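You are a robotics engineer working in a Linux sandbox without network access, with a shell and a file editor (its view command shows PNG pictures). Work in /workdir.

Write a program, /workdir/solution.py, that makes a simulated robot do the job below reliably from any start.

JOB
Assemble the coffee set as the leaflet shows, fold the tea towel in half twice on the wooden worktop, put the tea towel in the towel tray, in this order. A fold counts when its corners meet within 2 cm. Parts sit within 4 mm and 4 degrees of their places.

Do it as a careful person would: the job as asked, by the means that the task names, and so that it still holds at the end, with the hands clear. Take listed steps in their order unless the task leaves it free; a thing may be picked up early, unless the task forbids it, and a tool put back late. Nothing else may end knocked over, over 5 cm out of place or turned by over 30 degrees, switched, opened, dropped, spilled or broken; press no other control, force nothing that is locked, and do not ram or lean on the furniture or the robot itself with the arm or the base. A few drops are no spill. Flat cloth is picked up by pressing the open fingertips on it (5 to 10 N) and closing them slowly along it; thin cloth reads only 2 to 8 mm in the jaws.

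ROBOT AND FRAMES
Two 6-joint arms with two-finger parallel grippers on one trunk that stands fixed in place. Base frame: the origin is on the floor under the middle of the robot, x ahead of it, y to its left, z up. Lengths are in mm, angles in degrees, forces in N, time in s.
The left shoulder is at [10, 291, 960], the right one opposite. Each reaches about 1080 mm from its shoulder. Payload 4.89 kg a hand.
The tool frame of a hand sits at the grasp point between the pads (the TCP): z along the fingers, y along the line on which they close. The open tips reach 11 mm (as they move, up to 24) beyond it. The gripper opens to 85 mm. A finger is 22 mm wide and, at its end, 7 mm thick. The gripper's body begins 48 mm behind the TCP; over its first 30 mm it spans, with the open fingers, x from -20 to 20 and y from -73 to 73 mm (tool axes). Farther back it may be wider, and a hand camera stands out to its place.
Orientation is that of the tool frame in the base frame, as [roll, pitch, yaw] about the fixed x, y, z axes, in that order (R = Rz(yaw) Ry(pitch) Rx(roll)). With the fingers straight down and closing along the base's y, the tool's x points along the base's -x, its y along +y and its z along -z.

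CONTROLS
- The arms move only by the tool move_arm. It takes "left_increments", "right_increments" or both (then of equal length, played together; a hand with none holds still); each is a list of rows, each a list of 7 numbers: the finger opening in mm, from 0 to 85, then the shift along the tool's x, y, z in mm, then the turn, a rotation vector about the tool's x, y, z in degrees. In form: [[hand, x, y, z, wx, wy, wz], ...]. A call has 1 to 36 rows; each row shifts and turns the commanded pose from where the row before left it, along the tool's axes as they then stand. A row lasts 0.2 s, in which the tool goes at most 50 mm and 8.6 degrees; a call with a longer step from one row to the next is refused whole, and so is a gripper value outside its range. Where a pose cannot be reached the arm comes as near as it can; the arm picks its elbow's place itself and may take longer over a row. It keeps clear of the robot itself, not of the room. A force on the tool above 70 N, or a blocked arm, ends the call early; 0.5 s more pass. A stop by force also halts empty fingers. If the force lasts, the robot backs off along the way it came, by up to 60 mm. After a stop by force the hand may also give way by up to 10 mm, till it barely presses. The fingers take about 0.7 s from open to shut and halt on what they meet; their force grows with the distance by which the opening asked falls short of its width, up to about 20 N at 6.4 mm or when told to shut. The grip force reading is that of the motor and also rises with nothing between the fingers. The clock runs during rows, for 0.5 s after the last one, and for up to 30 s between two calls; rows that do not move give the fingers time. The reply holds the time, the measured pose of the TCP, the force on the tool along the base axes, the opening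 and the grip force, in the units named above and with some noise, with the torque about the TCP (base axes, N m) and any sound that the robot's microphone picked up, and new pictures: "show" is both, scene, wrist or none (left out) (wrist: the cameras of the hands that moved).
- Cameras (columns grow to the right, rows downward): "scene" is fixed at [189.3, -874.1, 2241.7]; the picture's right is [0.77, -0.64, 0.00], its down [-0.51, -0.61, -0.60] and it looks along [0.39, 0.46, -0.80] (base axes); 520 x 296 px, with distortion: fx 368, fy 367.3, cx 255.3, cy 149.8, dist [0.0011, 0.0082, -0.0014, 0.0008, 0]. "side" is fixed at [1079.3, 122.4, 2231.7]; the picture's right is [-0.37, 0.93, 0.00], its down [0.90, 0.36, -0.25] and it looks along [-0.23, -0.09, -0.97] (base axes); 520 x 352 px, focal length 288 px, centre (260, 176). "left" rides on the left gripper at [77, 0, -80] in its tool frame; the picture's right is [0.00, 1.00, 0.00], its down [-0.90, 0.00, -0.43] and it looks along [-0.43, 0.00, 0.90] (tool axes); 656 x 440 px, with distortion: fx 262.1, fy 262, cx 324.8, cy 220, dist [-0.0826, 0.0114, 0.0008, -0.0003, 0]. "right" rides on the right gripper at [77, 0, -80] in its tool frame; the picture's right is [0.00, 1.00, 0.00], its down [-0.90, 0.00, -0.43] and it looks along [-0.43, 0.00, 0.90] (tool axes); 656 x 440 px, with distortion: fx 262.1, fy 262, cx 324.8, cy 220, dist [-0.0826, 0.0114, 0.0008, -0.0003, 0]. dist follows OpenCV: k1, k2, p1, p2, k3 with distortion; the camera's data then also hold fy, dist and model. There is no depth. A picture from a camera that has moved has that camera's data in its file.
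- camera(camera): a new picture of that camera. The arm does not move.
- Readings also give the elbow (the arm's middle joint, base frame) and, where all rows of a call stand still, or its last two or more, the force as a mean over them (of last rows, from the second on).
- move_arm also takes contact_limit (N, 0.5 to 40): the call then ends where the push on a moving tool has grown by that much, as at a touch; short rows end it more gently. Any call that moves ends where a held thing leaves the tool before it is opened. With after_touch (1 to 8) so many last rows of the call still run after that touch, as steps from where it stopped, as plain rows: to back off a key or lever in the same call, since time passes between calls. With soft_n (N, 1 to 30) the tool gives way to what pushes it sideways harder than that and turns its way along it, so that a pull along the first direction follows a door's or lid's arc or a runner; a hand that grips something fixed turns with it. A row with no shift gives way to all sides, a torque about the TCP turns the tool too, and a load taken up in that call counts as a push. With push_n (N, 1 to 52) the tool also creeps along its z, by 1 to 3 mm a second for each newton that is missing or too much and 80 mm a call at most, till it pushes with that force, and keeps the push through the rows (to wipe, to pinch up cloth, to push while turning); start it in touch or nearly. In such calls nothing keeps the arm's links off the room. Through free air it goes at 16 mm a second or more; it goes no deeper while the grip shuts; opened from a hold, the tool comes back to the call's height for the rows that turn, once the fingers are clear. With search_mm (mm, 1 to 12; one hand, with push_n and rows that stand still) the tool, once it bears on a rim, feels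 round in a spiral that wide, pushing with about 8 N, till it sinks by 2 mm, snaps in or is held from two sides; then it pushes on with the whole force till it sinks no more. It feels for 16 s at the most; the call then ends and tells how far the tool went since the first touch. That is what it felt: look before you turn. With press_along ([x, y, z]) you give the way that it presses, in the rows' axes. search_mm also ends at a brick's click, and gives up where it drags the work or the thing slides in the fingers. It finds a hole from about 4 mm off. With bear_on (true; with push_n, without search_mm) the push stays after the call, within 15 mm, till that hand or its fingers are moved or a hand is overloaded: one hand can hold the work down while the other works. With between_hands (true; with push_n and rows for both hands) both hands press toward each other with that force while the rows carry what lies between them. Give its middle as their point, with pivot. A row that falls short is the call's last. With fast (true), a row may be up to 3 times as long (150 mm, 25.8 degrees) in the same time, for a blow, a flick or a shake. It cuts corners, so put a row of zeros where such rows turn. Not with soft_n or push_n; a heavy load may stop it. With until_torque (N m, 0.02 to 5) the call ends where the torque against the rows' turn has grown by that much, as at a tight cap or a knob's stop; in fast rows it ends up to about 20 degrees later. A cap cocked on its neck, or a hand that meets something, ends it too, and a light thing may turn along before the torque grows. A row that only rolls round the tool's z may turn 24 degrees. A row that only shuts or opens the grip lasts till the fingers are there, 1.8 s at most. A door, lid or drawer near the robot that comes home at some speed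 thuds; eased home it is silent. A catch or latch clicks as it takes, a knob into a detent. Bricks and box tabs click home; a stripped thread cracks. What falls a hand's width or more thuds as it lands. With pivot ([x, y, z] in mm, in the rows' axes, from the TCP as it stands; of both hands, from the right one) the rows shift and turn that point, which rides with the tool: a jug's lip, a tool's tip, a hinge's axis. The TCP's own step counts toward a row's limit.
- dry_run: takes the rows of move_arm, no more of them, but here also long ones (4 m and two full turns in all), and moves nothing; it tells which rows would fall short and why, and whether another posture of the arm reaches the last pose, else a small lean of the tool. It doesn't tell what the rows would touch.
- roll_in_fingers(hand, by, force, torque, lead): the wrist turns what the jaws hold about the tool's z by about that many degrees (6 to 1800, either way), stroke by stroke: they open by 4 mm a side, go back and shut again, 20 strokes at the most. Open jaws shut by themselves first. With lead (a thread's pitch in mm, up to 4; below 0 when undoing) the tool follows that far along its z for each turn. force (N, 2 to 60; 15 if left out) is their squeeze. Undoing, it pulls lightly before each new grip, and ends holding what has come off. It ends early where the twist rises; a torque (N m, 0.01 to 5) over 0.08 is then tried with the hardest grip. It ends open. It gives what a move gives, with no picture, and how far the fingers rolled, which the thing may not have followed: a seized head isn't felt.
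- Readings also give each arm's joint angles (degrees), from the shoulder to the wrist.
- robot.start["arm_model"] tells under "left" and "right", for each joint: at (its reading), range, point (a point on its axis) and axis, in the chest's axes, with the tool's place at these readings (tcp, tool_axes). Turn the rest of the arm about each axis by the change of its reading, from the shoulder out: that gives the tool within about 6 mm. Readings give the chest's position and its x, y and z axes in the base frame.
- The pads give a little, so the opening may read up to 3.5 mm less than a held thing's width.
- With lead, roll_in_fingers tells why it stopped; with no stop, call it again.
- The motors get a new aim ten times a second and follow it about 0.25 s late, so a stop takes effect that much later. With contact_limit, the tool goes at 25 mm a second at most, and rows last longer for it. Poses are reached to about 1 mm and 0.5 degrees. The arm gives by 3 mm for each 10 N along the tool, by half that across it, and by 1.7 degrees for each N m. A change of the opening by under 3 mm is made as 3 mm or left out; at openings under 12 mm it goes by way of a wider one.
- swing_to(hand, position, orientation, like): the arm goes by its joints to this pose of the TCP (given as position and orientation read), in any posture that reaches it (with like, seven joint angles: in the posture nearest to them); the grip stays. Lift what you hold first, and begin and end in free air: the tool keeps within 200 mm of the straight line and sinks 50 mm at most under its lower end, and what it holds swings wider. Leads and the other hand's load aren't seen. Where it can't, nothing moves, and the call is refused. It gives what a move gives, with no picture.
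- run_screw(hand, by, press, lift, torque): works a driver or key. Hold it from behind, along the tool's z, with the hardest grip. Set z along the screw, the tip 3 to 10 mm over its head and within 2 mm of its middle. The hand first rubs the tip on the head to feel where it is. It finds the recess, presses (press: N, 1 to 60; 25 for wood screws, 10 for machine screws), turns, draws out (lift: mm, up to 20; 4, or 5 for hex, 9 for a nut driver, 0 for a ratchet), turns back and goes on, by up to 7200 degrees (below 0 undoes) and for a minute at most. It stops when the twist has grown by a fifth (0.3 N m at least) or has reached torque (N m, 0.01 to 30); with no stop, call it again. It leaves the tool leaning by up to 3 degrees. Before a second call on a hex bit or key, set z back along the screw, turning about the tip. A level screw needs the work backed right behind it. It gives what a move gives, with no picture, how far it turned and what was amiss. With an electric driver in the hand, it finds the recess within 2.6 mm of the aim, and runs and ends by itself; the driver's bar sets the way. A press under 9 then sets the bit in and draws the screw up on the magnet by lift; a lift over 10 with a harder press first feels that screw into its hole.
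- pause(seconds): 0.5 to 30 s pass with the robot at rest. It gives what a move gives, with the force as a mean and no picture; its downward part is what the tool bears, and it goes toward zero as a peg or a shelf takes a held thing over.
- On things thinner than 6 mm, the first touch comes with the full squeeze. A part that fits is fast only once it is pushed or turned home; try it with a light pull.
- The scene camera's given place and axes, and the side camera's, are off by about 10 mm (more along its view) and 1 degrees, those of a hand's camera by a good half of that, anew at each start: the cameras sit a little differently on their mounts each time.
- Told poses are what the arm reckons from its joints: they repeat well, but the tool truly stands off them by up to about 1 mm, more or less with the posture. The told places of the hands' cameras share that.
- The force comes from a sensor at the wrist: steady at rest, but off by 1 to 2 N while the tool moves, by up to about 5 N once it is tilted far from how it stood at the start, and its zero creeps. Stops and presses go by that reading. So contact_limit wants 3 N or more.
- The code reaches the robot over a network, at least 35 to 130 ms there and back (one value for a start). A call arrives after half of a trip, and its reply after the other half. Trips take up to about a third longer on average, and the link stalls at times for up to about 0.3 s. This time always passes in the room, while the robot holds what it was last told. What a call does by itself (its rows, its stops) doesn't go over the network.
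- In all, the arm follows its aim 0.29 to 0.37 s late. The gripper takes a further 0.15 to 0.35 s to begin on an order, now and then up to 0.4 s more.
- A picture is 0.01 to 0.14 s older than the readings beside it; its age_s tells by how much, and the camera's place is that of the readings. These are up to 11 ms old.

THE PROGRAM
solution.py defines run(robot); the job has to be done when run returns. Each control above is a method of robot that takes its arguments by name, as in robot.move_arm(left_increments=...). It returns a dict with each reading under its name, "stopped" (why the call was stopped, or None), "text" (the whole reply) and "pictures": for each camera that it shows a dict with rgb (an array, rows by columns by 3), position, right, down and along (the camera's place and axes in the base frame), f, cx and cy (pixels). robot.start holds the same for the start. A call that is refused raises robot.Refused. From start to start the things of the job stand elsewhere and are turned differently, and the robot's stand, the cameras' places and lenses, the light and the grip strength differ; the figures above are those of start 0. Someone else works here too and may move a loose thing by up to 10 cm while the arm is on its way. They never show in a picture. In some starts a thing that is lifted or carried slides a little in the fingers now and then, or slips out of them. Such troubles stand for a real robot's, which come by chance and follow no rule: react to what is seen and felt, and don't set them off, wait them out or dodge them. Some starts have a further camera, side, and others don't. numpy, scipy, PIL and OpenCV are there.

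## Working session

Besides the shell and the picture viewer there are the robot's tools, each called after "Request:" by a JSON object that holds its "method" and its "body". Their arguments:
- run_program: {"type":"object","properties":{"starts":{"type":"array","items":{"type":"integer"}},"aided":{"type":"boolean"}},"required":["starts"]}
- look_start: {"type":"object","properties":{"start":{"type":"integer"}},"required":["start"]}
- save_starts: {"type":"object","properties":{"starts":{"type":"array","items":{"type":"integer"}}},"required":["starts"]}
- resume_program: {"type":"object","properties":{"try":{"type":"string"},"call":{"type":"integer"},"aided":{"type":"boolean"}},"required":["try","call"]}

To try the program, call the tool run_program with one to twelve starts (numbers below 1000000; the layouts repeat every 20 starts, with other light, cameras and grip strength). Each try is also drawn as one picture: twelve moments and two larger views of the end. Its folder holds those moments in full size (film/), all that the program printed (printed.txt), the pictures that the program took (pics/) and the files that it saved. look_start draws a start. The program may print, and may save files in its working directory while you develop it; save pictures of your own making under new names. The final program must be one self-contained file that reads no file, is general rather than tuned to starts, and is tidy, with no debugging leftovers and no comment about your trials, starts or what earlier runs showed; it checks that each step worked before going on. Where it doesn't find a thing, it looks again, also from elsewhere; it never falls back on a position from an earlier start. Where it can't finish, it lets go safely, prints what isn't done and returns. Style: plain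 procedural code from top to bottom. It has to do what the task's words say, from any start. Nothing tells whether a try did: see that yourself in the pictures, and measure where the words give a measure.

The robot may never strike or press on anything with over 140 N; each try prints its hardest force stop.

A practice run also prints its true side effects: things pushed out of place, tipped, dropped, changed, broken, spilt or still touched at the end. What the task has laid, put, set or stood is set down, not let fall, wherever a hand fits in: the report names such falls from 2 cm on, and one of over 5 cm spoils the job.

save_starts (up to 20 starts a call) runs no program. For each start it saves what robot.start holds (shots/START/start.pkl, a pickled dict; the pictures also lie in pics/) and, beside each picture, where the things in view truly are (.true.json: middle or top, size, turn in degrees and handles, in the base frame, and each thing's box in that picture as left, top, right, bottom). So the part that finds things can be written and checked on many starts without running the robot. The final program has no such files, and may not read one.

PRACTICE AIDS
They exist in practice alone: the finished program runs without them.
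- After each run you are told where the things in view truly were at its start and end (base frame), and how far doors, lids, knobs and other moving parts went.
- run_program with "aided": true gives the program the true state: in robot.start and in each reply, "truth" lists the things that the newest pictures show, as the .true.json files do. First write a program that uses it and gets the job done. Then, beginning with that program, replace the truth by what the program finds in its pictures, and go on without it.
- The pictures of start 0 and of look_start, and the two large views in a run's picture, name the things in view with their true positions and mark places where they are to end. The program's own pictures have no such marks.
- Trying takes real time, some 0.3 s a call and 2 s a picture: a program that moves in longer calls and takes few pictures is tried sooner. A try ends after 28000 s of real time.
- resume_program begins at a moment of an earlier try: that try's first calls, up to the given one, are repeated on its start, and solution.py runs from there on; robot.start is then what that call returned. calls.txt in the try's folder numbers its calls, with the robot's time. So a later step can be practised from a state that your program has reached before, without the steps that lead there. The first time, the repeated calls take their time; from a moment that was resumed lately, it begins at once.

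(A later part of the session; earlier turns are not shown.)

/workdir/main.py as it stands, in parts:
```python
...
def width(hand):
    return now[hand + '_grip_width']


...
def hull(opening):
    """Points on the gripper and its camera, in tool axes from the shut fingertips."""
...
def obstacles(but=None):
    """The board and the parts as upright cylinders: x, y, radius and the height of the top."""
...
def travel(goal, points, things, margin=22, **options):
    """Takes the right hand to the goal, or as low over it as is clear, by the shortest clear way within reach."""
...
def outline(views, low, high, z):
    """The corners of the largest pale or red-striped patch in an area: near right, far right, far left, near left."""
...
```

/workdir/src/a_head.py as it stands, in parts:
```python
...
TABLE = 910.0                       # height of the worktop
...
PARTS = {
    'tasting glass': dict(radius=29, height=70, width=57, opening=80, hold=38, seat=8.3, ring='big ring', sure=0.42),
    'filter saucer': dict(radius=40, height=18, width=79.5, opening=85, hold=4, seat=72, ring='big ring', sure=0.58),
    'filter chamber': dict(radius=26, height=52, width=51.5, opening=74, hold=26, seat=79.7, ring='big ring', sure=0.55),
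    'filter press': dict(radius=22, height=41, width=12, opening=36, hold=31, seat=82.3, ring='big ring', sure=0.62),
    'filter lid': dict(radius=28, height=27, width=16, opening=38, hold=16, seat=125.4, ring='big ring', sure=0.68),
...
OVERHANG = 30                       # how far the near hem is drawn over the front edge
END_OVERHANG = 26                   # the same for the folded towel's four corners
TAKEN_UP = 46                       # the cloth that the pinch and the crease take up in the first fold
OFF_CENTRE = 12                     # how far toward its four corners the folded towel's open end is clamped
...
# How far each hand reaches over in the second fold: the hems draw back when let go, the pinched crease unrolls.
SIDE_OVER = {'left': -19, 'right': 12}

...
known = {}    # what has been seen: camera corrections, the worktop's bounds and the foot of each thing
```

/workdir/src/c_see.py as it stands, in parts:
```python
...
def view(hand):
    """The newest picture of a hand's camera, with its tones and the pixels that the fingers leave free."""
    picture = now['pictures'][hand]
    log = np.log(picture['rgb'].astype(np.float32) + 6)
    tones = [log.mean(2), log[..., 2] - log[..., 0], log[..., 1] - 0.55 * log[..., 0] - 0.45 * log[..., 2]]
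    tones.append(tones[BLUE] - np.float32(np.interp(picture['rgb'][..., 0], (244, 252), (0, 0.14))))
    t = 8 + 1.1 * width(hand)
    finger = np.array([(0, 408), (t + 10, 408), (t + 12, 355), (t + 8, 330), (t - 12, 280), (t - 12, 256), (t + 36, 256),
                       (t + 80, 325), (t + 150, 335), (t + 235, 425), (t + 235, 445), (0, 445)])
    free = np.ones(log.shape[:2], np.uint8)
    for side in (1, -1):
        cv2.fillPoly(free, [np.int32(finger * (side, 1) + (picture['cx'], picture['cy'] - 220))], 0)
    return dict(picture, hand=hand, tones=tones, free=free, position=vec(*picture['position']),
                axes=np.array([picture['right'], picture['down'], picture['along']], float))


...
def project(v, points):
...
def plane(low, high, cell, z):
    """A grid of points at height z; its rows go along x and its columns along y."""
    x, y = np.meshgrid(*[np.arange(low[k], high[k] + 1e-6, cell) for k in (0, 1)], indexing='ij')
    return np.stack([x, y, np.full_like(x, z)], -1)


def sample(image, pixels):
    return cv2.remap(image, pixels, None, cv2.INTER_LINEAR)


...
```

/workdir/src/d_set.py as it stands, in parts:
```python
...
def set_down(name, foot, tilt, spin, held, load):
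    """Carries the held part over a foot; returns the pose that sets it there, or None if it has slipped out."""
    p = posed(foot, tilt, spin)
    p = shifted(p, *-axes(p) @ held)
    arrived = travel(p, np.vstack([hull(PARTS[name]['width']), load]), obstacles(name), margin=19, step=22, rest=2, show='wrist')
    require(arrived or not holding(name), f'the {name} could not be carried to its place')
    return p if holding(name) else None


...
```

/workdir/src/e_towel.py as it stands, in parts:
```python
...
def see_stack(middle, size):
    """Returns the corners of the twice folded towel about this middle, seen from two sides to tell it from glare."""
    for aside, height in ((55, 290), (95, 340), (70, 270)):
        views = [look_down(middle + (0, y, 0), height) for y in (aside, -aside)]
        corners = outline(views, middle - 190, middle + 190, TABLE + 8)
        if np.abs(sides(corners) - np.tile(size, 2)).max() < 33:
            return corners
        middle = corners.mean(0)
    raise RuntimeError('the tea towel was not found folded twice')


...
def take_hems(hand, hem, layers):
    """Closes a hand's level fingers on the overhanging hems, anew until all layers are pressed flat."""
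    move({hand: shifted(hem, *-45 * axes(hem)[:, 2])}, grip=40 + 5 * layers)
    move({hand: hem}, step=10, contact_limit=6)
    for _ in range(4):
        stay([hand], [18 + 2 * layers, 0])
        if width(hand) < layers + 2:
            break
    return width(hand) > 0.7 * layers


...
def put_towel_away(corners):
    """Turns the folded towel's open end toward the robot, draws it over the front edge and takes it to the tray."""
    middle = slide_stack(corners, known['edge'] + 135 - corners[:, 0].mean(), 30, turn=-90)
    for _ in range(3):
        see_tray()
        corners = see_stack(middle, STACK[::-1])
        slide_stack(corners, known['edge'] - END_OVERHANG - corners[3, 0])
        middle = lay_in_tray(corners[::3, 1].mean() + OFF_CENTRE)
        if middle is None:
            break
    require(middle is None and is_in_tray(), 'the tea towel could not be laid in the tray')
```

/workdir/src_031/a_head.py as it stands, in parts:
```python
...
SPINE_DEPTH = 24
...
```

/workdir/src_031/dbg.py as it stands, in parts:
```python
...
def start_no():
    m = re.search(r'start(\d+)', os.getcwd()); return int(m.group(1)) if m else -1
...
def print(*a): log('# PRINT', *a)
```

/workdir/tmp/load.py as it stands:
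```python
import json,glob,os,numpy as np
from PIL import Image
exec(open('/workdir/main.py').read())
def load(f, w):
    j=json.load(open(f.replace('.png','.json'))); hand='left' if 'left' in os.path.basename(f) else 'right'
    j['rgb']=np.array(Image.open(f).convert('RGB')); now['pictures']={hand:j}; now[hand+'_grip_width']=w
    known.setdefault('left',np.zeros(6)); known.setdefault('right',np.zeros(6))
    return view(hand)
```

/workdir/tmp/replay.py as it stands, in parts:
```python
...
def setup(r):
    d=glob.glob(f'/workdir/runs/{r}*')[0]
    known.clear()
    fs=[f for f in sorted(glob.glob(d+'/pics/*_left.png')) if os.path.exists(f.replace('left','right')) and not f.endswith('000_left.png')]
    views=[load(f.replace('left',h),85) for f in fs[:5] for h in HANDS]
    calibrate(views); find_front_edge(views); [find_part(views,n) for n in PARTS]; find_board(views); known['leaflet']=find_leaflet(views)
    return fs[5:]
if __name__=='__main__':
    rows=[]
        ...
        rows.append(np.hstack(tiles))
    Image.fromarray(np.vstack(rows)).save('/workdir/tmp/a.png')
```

```bash
cd /workdir && cat > tmp/replay2.py <<'E'
import sys
src=open('/workdir/tmp/replay.py').read().split("if __name__")[0]; exec(src)
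rows=[]
for r in sys.argv[1:]:
    setup(r); d=glob.glob(f'/workdir/runs/{r}*')[0]
    fs=[f for f in sorted(glob.glob(d+'/pics/*_left.png')) if not os.path.exists(f.replace('left','right'))]
    vs=[load(f,85) for f in fs]; tiles=[]
    for a,b,f in zip(vs,vs[1:],fs):
        if abs(a['position'][1]-b['position'][1]-110)<3 and abs(a['position'][0]-b['position'][0])<30 and a['position'][1]<300:
            m=(a['position']+b['position'])/2+(72.5,0,0); m[2]=TABLE
            c=outline([a,b],m-190,m+190,TABLE+8); print(r,os.path.basename(f),(c[:,:2]-(known['edge'],0)).round().tolist(), 'spine %.1f'%np.degrees(np.arctan2(c[1,0]-c[2,0],c[2,1]-c[1,1])))
            if c[1,0]-c[0,0]>175:
              for v in (a,b):
                P=plane((known['edge']-50,m[1]-110),(known['edge']+260,m[1]+110),0.7,TABLE+8)[::-1,::-1]
                im=sample(v['rgb'],project(v,P)).copy(); cv2.putText(im,r[-4:]+' '+os.path.basename(f),(5,15),0,0.5,(255,255,0),1)
                for k in c: cv2.circle(im,(int((P[0,0,1]-k[1])/0.7),int((P[0,0,0]-k[0])/0.7)),3,(0,0,255),-1)
                tiles.append(im)
    rows+=tiles[:3]
while len(rows)%6: rows.append(rows[0]*0)
Image.fromarray(np.vstack([np.hstack(rows[i:i+6]) for i in range(0,len(rows),6)])).save('/workdir/tmp/a.png')
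E
python3 tmp/replay2.py 065_start1212 065_start1217 065_start1219 065_start1221 065_start1214 065_start1202; grep -h "see_stack" runs/064*/log.txt | cut -c1-80 | awk 'NR%3==2'
```

```text
065_start1212 129_left.png [[-20.0, -117.0], [128.0, -112.0], [122.0, 87.0], [-30.0, 74.0]] spine 1.7
065_start1212 138_left.png [[40.0, -69.0], [241.0, -58.0], [227.0, 101.0], [8.0, 57.0]] spine 5.1
065_start1212 154_left.png [[-0.0, -67.0], [207.0, -58.0], [196.0, 101.0], [1.0, 75.0]] spine 4.3
065_start1217 128_left.png [[-18.0, -107.0], [131.0, -96.0], [116.0, 101.0], [-28.0, 82.0]] spine 4.4
065_start1217 137_left.png [[45.0, -55.0], [243.0, -37.0], [225.0, 121.0], [15.0, 62.0]] spine 6.5
065_start1217 153_left.png [[-0.0, -54.0], [204.0, -37.0], [185.0, 121.0], [-7.0, 92.0]] spine 6.9
065_start1219 123_left.png [[-19.0, -64.0], [130.0, -55.0], [128.0, 141.0], [-31.0, 133.0]] spine 0.7
065_start1219 132_left.png [[37.0, -10.0], [239.0, -3.0], [227.0, 155.0], [7.0, 112.0]] spine 4.2
065_start1219 148_left.png [[1.0, -7.0], [210.0, -2.0], [200.0, 155.0], [2.0, 140.0]] spine 3.8
065_start1221 128_left.png [[-17.0, -115.0], [129.0, -106.0], [116.0, 91.0], [-27.0, 73.0]] spine 3.9
065_start1221 138_left.png [[45.0, -65.0], [242.0, -49.0], [224.0, 108.0], [29.0, 80.0]] spine 6.7
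065_start1221 154_left.png [[16.0, -64.0], [213.0, -49.0], [197.0, 109.0], [2.0, 76.0]] spine 6.0
065_start1214 126_left.png [[-18.0, -113.0], [130.0, -110.0], [137.0, 82.0], [-25.0, 82.0]] spine -2.2
065_start1214 136_left.png [[35.0, -62.0], [232.0, -62.0], [228.0, 98.0], [26.0, 89.0]] spine 1.5
065_start1214 152_left.png [[-10.0, -63.0], [183.0, -62.0], [177.0, 97.0], [-19.0, 85.0]] spine 2.0
065_start1202 128_left.png [[-23.0, -170.0], [126.0, -165.0], [123.0, 38.0], [-28.0, 25.0]] spine 1.0
065_start1202 154_left.png [[-8.0, -124.0], [189.0, -110.0], [176.0, 49.0], [-24.0, 29.0]] spine 4.4
065_start1202 170_left.png [[-8.0, -124.0], [189.0, -109.0], [176.0, 49.0], [-24.0, 31.0]] spine 4.8
 274.9 # see_stack -> (612,-59) (811,-56) (804,100) (604,90) cpu 0.1 TRUE c0(39,
 295.1 # see_stack -> (615,-65) (817,-47) (799,110) (600,85) cpu 0.2 TRUE c0(29,
 301.5 # see_stack -> (607,-61) (809,-60) (801,96) (604,90) cpu 0.1 TRUE c0(36,8
 292.9 # see_stack -> (616,-6) (816,2) (804,160) (605,140) cpu 0.1 TRUE c0(33,14
 281.7 # see_stack -> (615,-62) (816,-45) (798,111) (600,85) cpu 0.2 TRUE c0(29,
 264.8 # see_stack -> (617,-66) (817,-46) (798,110) (602,84) cpu 0.1 TRUE c0(28,
 268.3 # see_stack -> (664,-66) (870,-54) (851,104) (653,80) cpu 0.1 TRUE c0(38,
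 271.9 # see_stack -> (669,-69) (868,-41) (842,114) (650,80) cpu 0.1 TRUE c0(24,
 290.0 # see_stack -> (618,-46) (820,-26) (801,131) (605,107) cpu 0.2 TRUE c0(29
 277.1 # see_stack -> (610,-59) (816,-61) (810,95) (611,83) cpu 0.1 TRUE c0(39,8
 300.9 # see_stack -> (612,-59) (812,-59) (804,96) (609,84) cpu 0.1 TRUE c0(36,8
 266.8 # see_stack -> (602,-8) (809,-13) (803,143) (604,140) cpu 0.2 TRUE c0(42,
```

View /workdir/tmp/a.png

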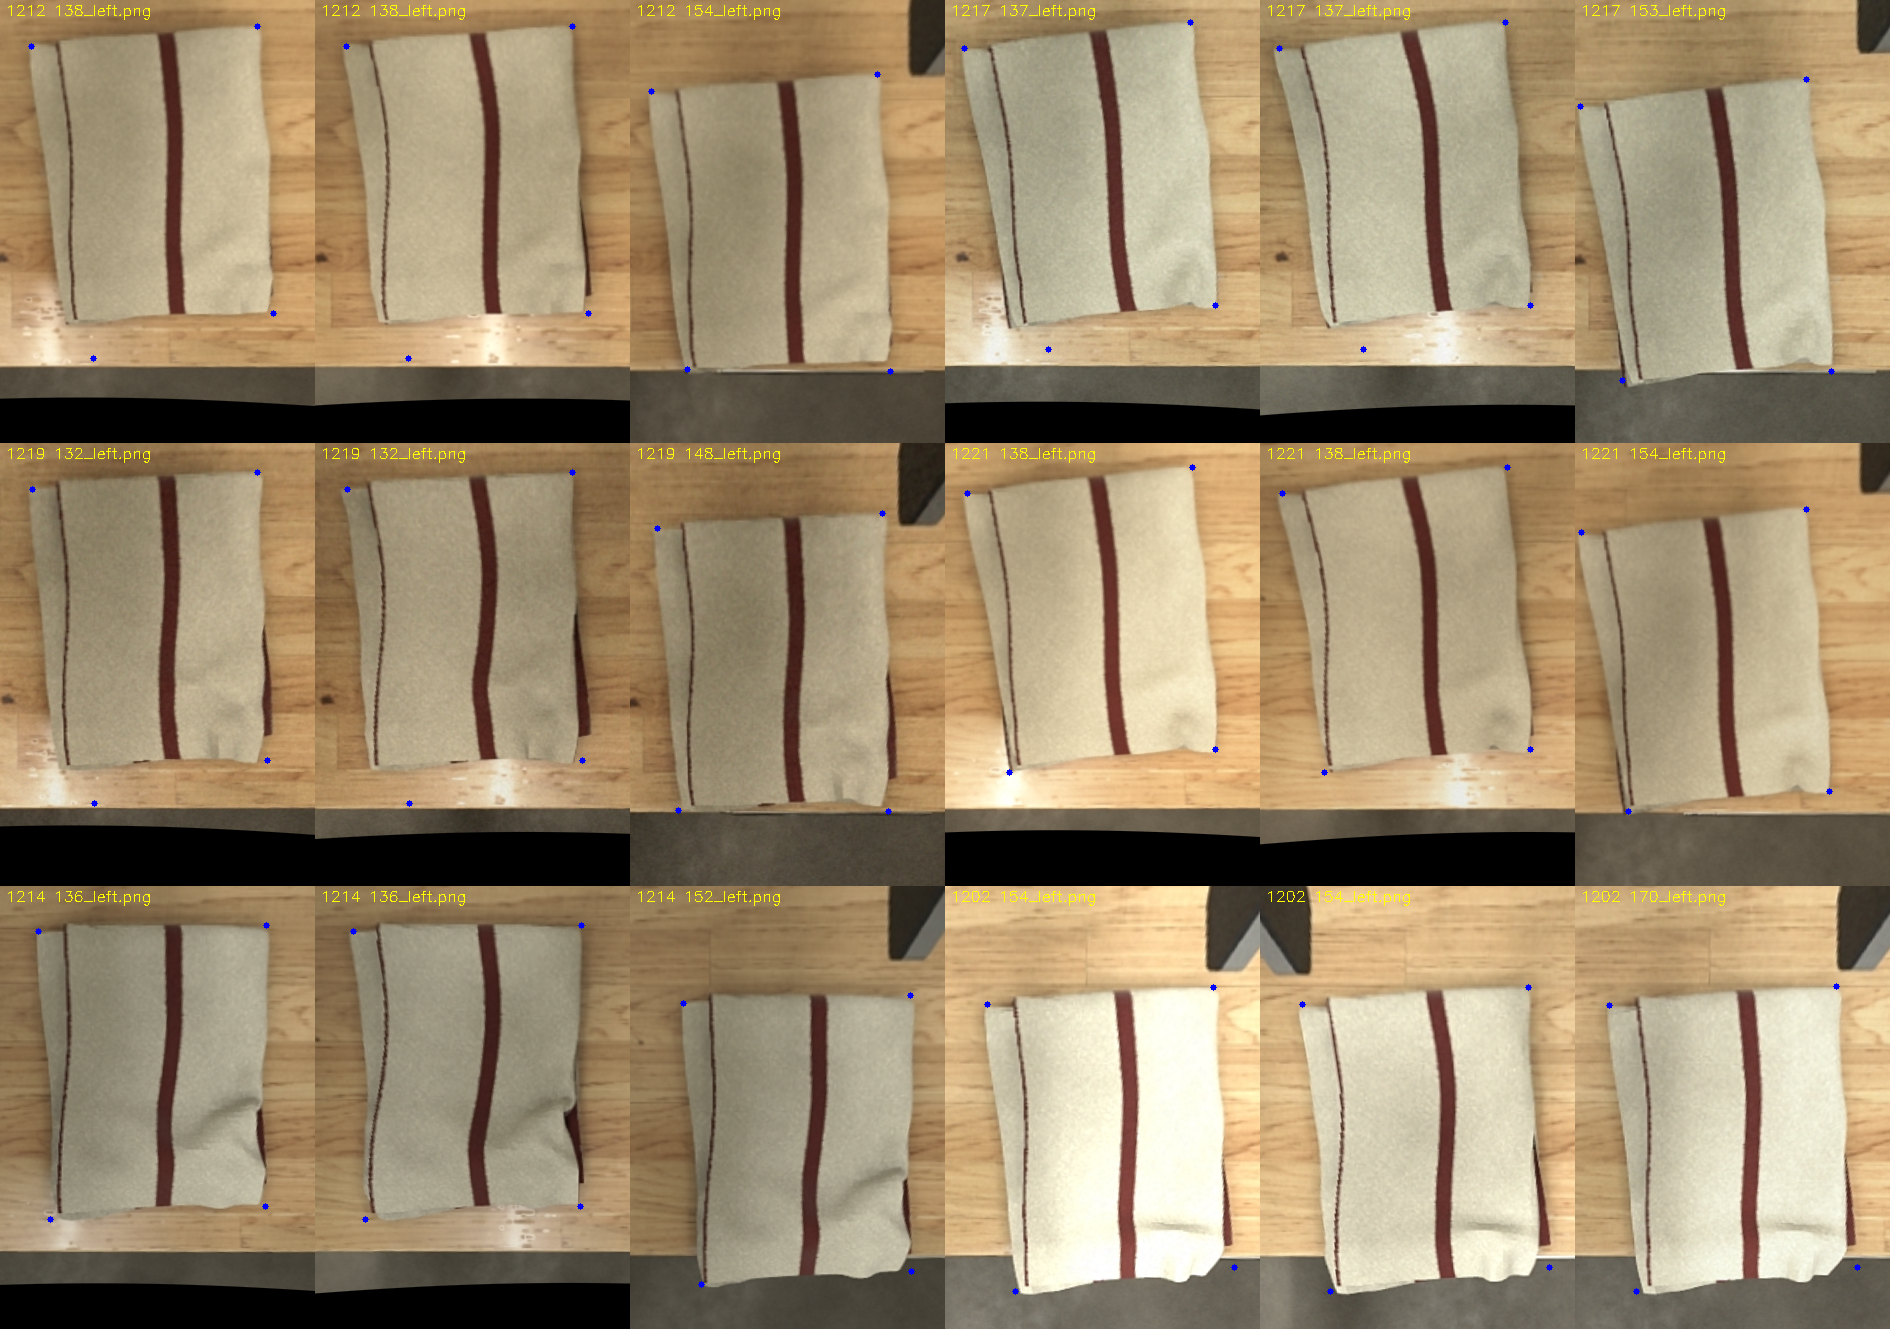

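```bash
cd /workdir && python3 - <<'E'
import glob,re
rows=[]
for f in sorted(glob.glob('runs/06[0-4]*/log.txt')):
    L=open(f).read().split('\n')
    for i,l in enumerate(L):
        m=re.search(r"# take_hems left -> (\w+).*\((\d\.\d), 'TRUE c0\((-?\d+),.*?c1\((.*?),.*?c2\((.*?),.*?c3\((.*?),",l)
        if m:
            e=[k for k in L[i:] if 'see_stack' in k]
            t=re.search(r"c1\((.*?),.*?c2\((.*?),.*?c3\((.*?),",e[0])
            a=[int(x) for x in m.groups()[3:]]; b=[int(x) for x in t.groups()]
            rows.append((-int(m.group(3)),float(m.group(2)),m.group(1),a,[y-x for x,y in zip(a,b)],f[5:18]))
for r in sorted(rows): print(*r)
E
```

```text
-1 4.0 True [-32, -29, -30] [0, -1, 5] 063_start2102
13 2.3 False [3, 1, 3] [1, 0, 1] 061_start993/
13 4.1 True [0, -4, -12] [2, -4, 8] 061_start983/
14 3.1 True [4, -9, -5] [5, 9, 14] 062_start2042
14 3.2 True [2, -11, -5] [8, 6, 12] 063_start2086
14 3.5 True [3, -8, -4] [5, 9, 14] 064_start2139
14 3.6 True [1, -10, -6] [5, 3, 6] 062_start2020
15 3.3 True [3, -11, -7] [3, 13, 18] 061_start968/
15 3.5 True [1, -10, -6] [5, 7, 13] 062_start2026
15 3.5 True [1, -7, -7] [6, 5, 14] 061_start987/
16 3.1 True [3, -8, -6] [3, 6, 13] 064_start2129
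16 3.3 True [2, -7, -5] [4, 9, 14] 064_start2121
16 3.6 True [3, -11, -6] [3, 12, 14] 063_start2100
19 3.2 True [2, -8, -5] [3, 12, 17] 062_start2046
19 3.6 True [2, -8, -5] [5, 10, 14] 062_start2035
19 3.6 True [3, -3, 1] [3, 8, 12] 064_start2124
19 4.0 True [-15, -15, -11] [21, 27, 32] 062_start2022
20 3.6 True [3, -5, -3] [3, 8, 12] 063_start2066
21 3.4 True [0, -10, -4] [4, 8, 12] 061_start971/
21 3.5 True [2, -11, -5] [3, 6, 8] 063_start2080
21 3.7 True [3, -3, 0] [2, 7, 12] 064_start2136
21 5.1 True [2, -14, -4] [7, 12, 15] 063_start2095
22 4.2 True [3, -2, 2] [2, 5, 10] 064_start2127
23 3.6 True [1, -3, 0] [4, 6, 12] 063_start2062
23 3.7 True [0, -3, 3] [4, 8, 11] 061_start997/
23 3.9 True [3, -1, 3] [3, 9, 14] 064_start2138
23 4.0 True [2, -1, 2] [2, 7, 11] 064_start2125
23 4.0 True [3, -4, 1] [3, 7, 11] 061_start979/
24 3.9 True [4, 4, 6] [2, 1, 9] 064_start2123
24 4.0 True [-10, -7, -4] [13, 25, 30] 061_start990/
24 4.0 True [3, 3, 5] [5, 7, 11] 064_start2128
26 3.5 True [-5, -5, -2] [2, 4, 8] 063_start2075
26 3.5 True [5, -3, -7] [3, 5, 14] 063_start2082
26 3.6 True [2, -4, 2] [4, 7, 13] 061_start972/
26 4.0 True [2, 3, 4] [3, 6, 10] 064_start2133
27 3.5 True [0, -2, 1] [7, 11, 15] 062_start2000
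27 3.6 True [1, -1, 3] [6, 10, 17] 061_start965/
27 3.6 True [1, 0, 1] [4, 4, 12] 061_start993/
27 4.0 True [1, 3, 6] [3, 4, 10] 064_start2131
28 3.6 True [-1, -3, 1] [4, 8, 11] 061_start989/
29 3.7 True [2, -1, 3] [4, 9, 15] 061_start961/
30 3.6 True [1, 2, 5] [4, 7, 12] 062_start2015
30 3.6 True [1, 3, 6] [2, 0, 5] 062_start2002
30 3.6 True [2, 1, 5] [2, 8, 12] 062_start2040
31 3.5 True [2, -2, 0] [1, 4, 10] 063_start2060
31 4.2 True [1, 3, 5] [5, 12, 14] 062_start2055
32 3.6 True [0, 0, 3] [4, 10, 15] 062_start2006
32 4.1 True [1, 2, 5] [5, 7, 12] 063_start2115
33 4.0 True [3, 4, 5] [2, 6, 11] 063_start2106
```

```bash
cd /workdir && cat > tmp/sub.py <<'E'
def sub(p, pairs):
    s=open(p).read()
    for a,b in pairs:
        assert s.count(a)==1,(p,a,s.count(a))
        s=s.replace(a,b)
    open(p,'w').write(s)
E
python3 - <<'E'
exec(open('tmp/sub.py').read())
sub('src/a_head.py',[("{'left': -19, 'right': 12}","{'left': -14, 'right': 12}"),
("END_OVERHANG = 26                   # the same for the folded towel's four corners\n",
 "SPINE_DEPTH = 166                   # how far behind that edge the spine lies when the open end overhangs it\nQUARTER_TURN = -96                  # the hand's turn that sets the open end along that edge, as the cloth lags\n")])
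sub('src/e_towel.py',[("((55, 290), (95, 340), (70, 270))","((78, 290), (105, 340), (55, 270))"),
("return width(hand) > 0.7 * layers","return width(hand) > 0.5 + 0.7 * layers"),
("30, turn=-90)\n    for _ in range(3):","30, turn=QUARTER_TURN)\n    for further in (0, 6, 12, 0):"),
("known['edge'] - END_OVERHANG - corners[3, 0])","known['edge'] + SPINE_DEPTH - further - corners[1:3, 0].mean())"),
])
sub('src/d_set.py',[("""    arrived = travel(p, np.vstack([hull(PARTS[name]['width']), load]), obstacles(name), margin=19, step=22, rest=2, show='wrist')
""","""    margin = min(part['height'] - part['hold'] + 9, 27)     # leaves room for the part to slide down in the fingers
    arrived = travel(p, np.vstack([hull(part['width']), load]), obstacles(name), margin, step=22, rest=2, show='wrist')
"""),
("""or None if it has slipped out.\"\"\"
""","""or None if it has slipped out.\"\"\"
    part = PARTS[name]
""")])
E
cat > tmp/var.py <<'E'
def assemble(): pass
V = start_no()//20 % 3
QUARTER_TURN = [-96, -96, -100][V]
OFF_CENTRE = [12, 30, 12][V]
E
./mk.sh src/dbg.py src/dbg2.py tmp/var.py; for s in 2160 2162 2166 2175 2180 2182 2186 2195 2200 2202 2206 2215; do echo -n "$s:$((s/20%3)) "; done
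```

```text
1008 main.py
2160:0 2162:0 2166:0 2175:0 2180:1 2182:1 2186:1 2195:1 2200:2 2202:2 2206:2 2215:2 
```

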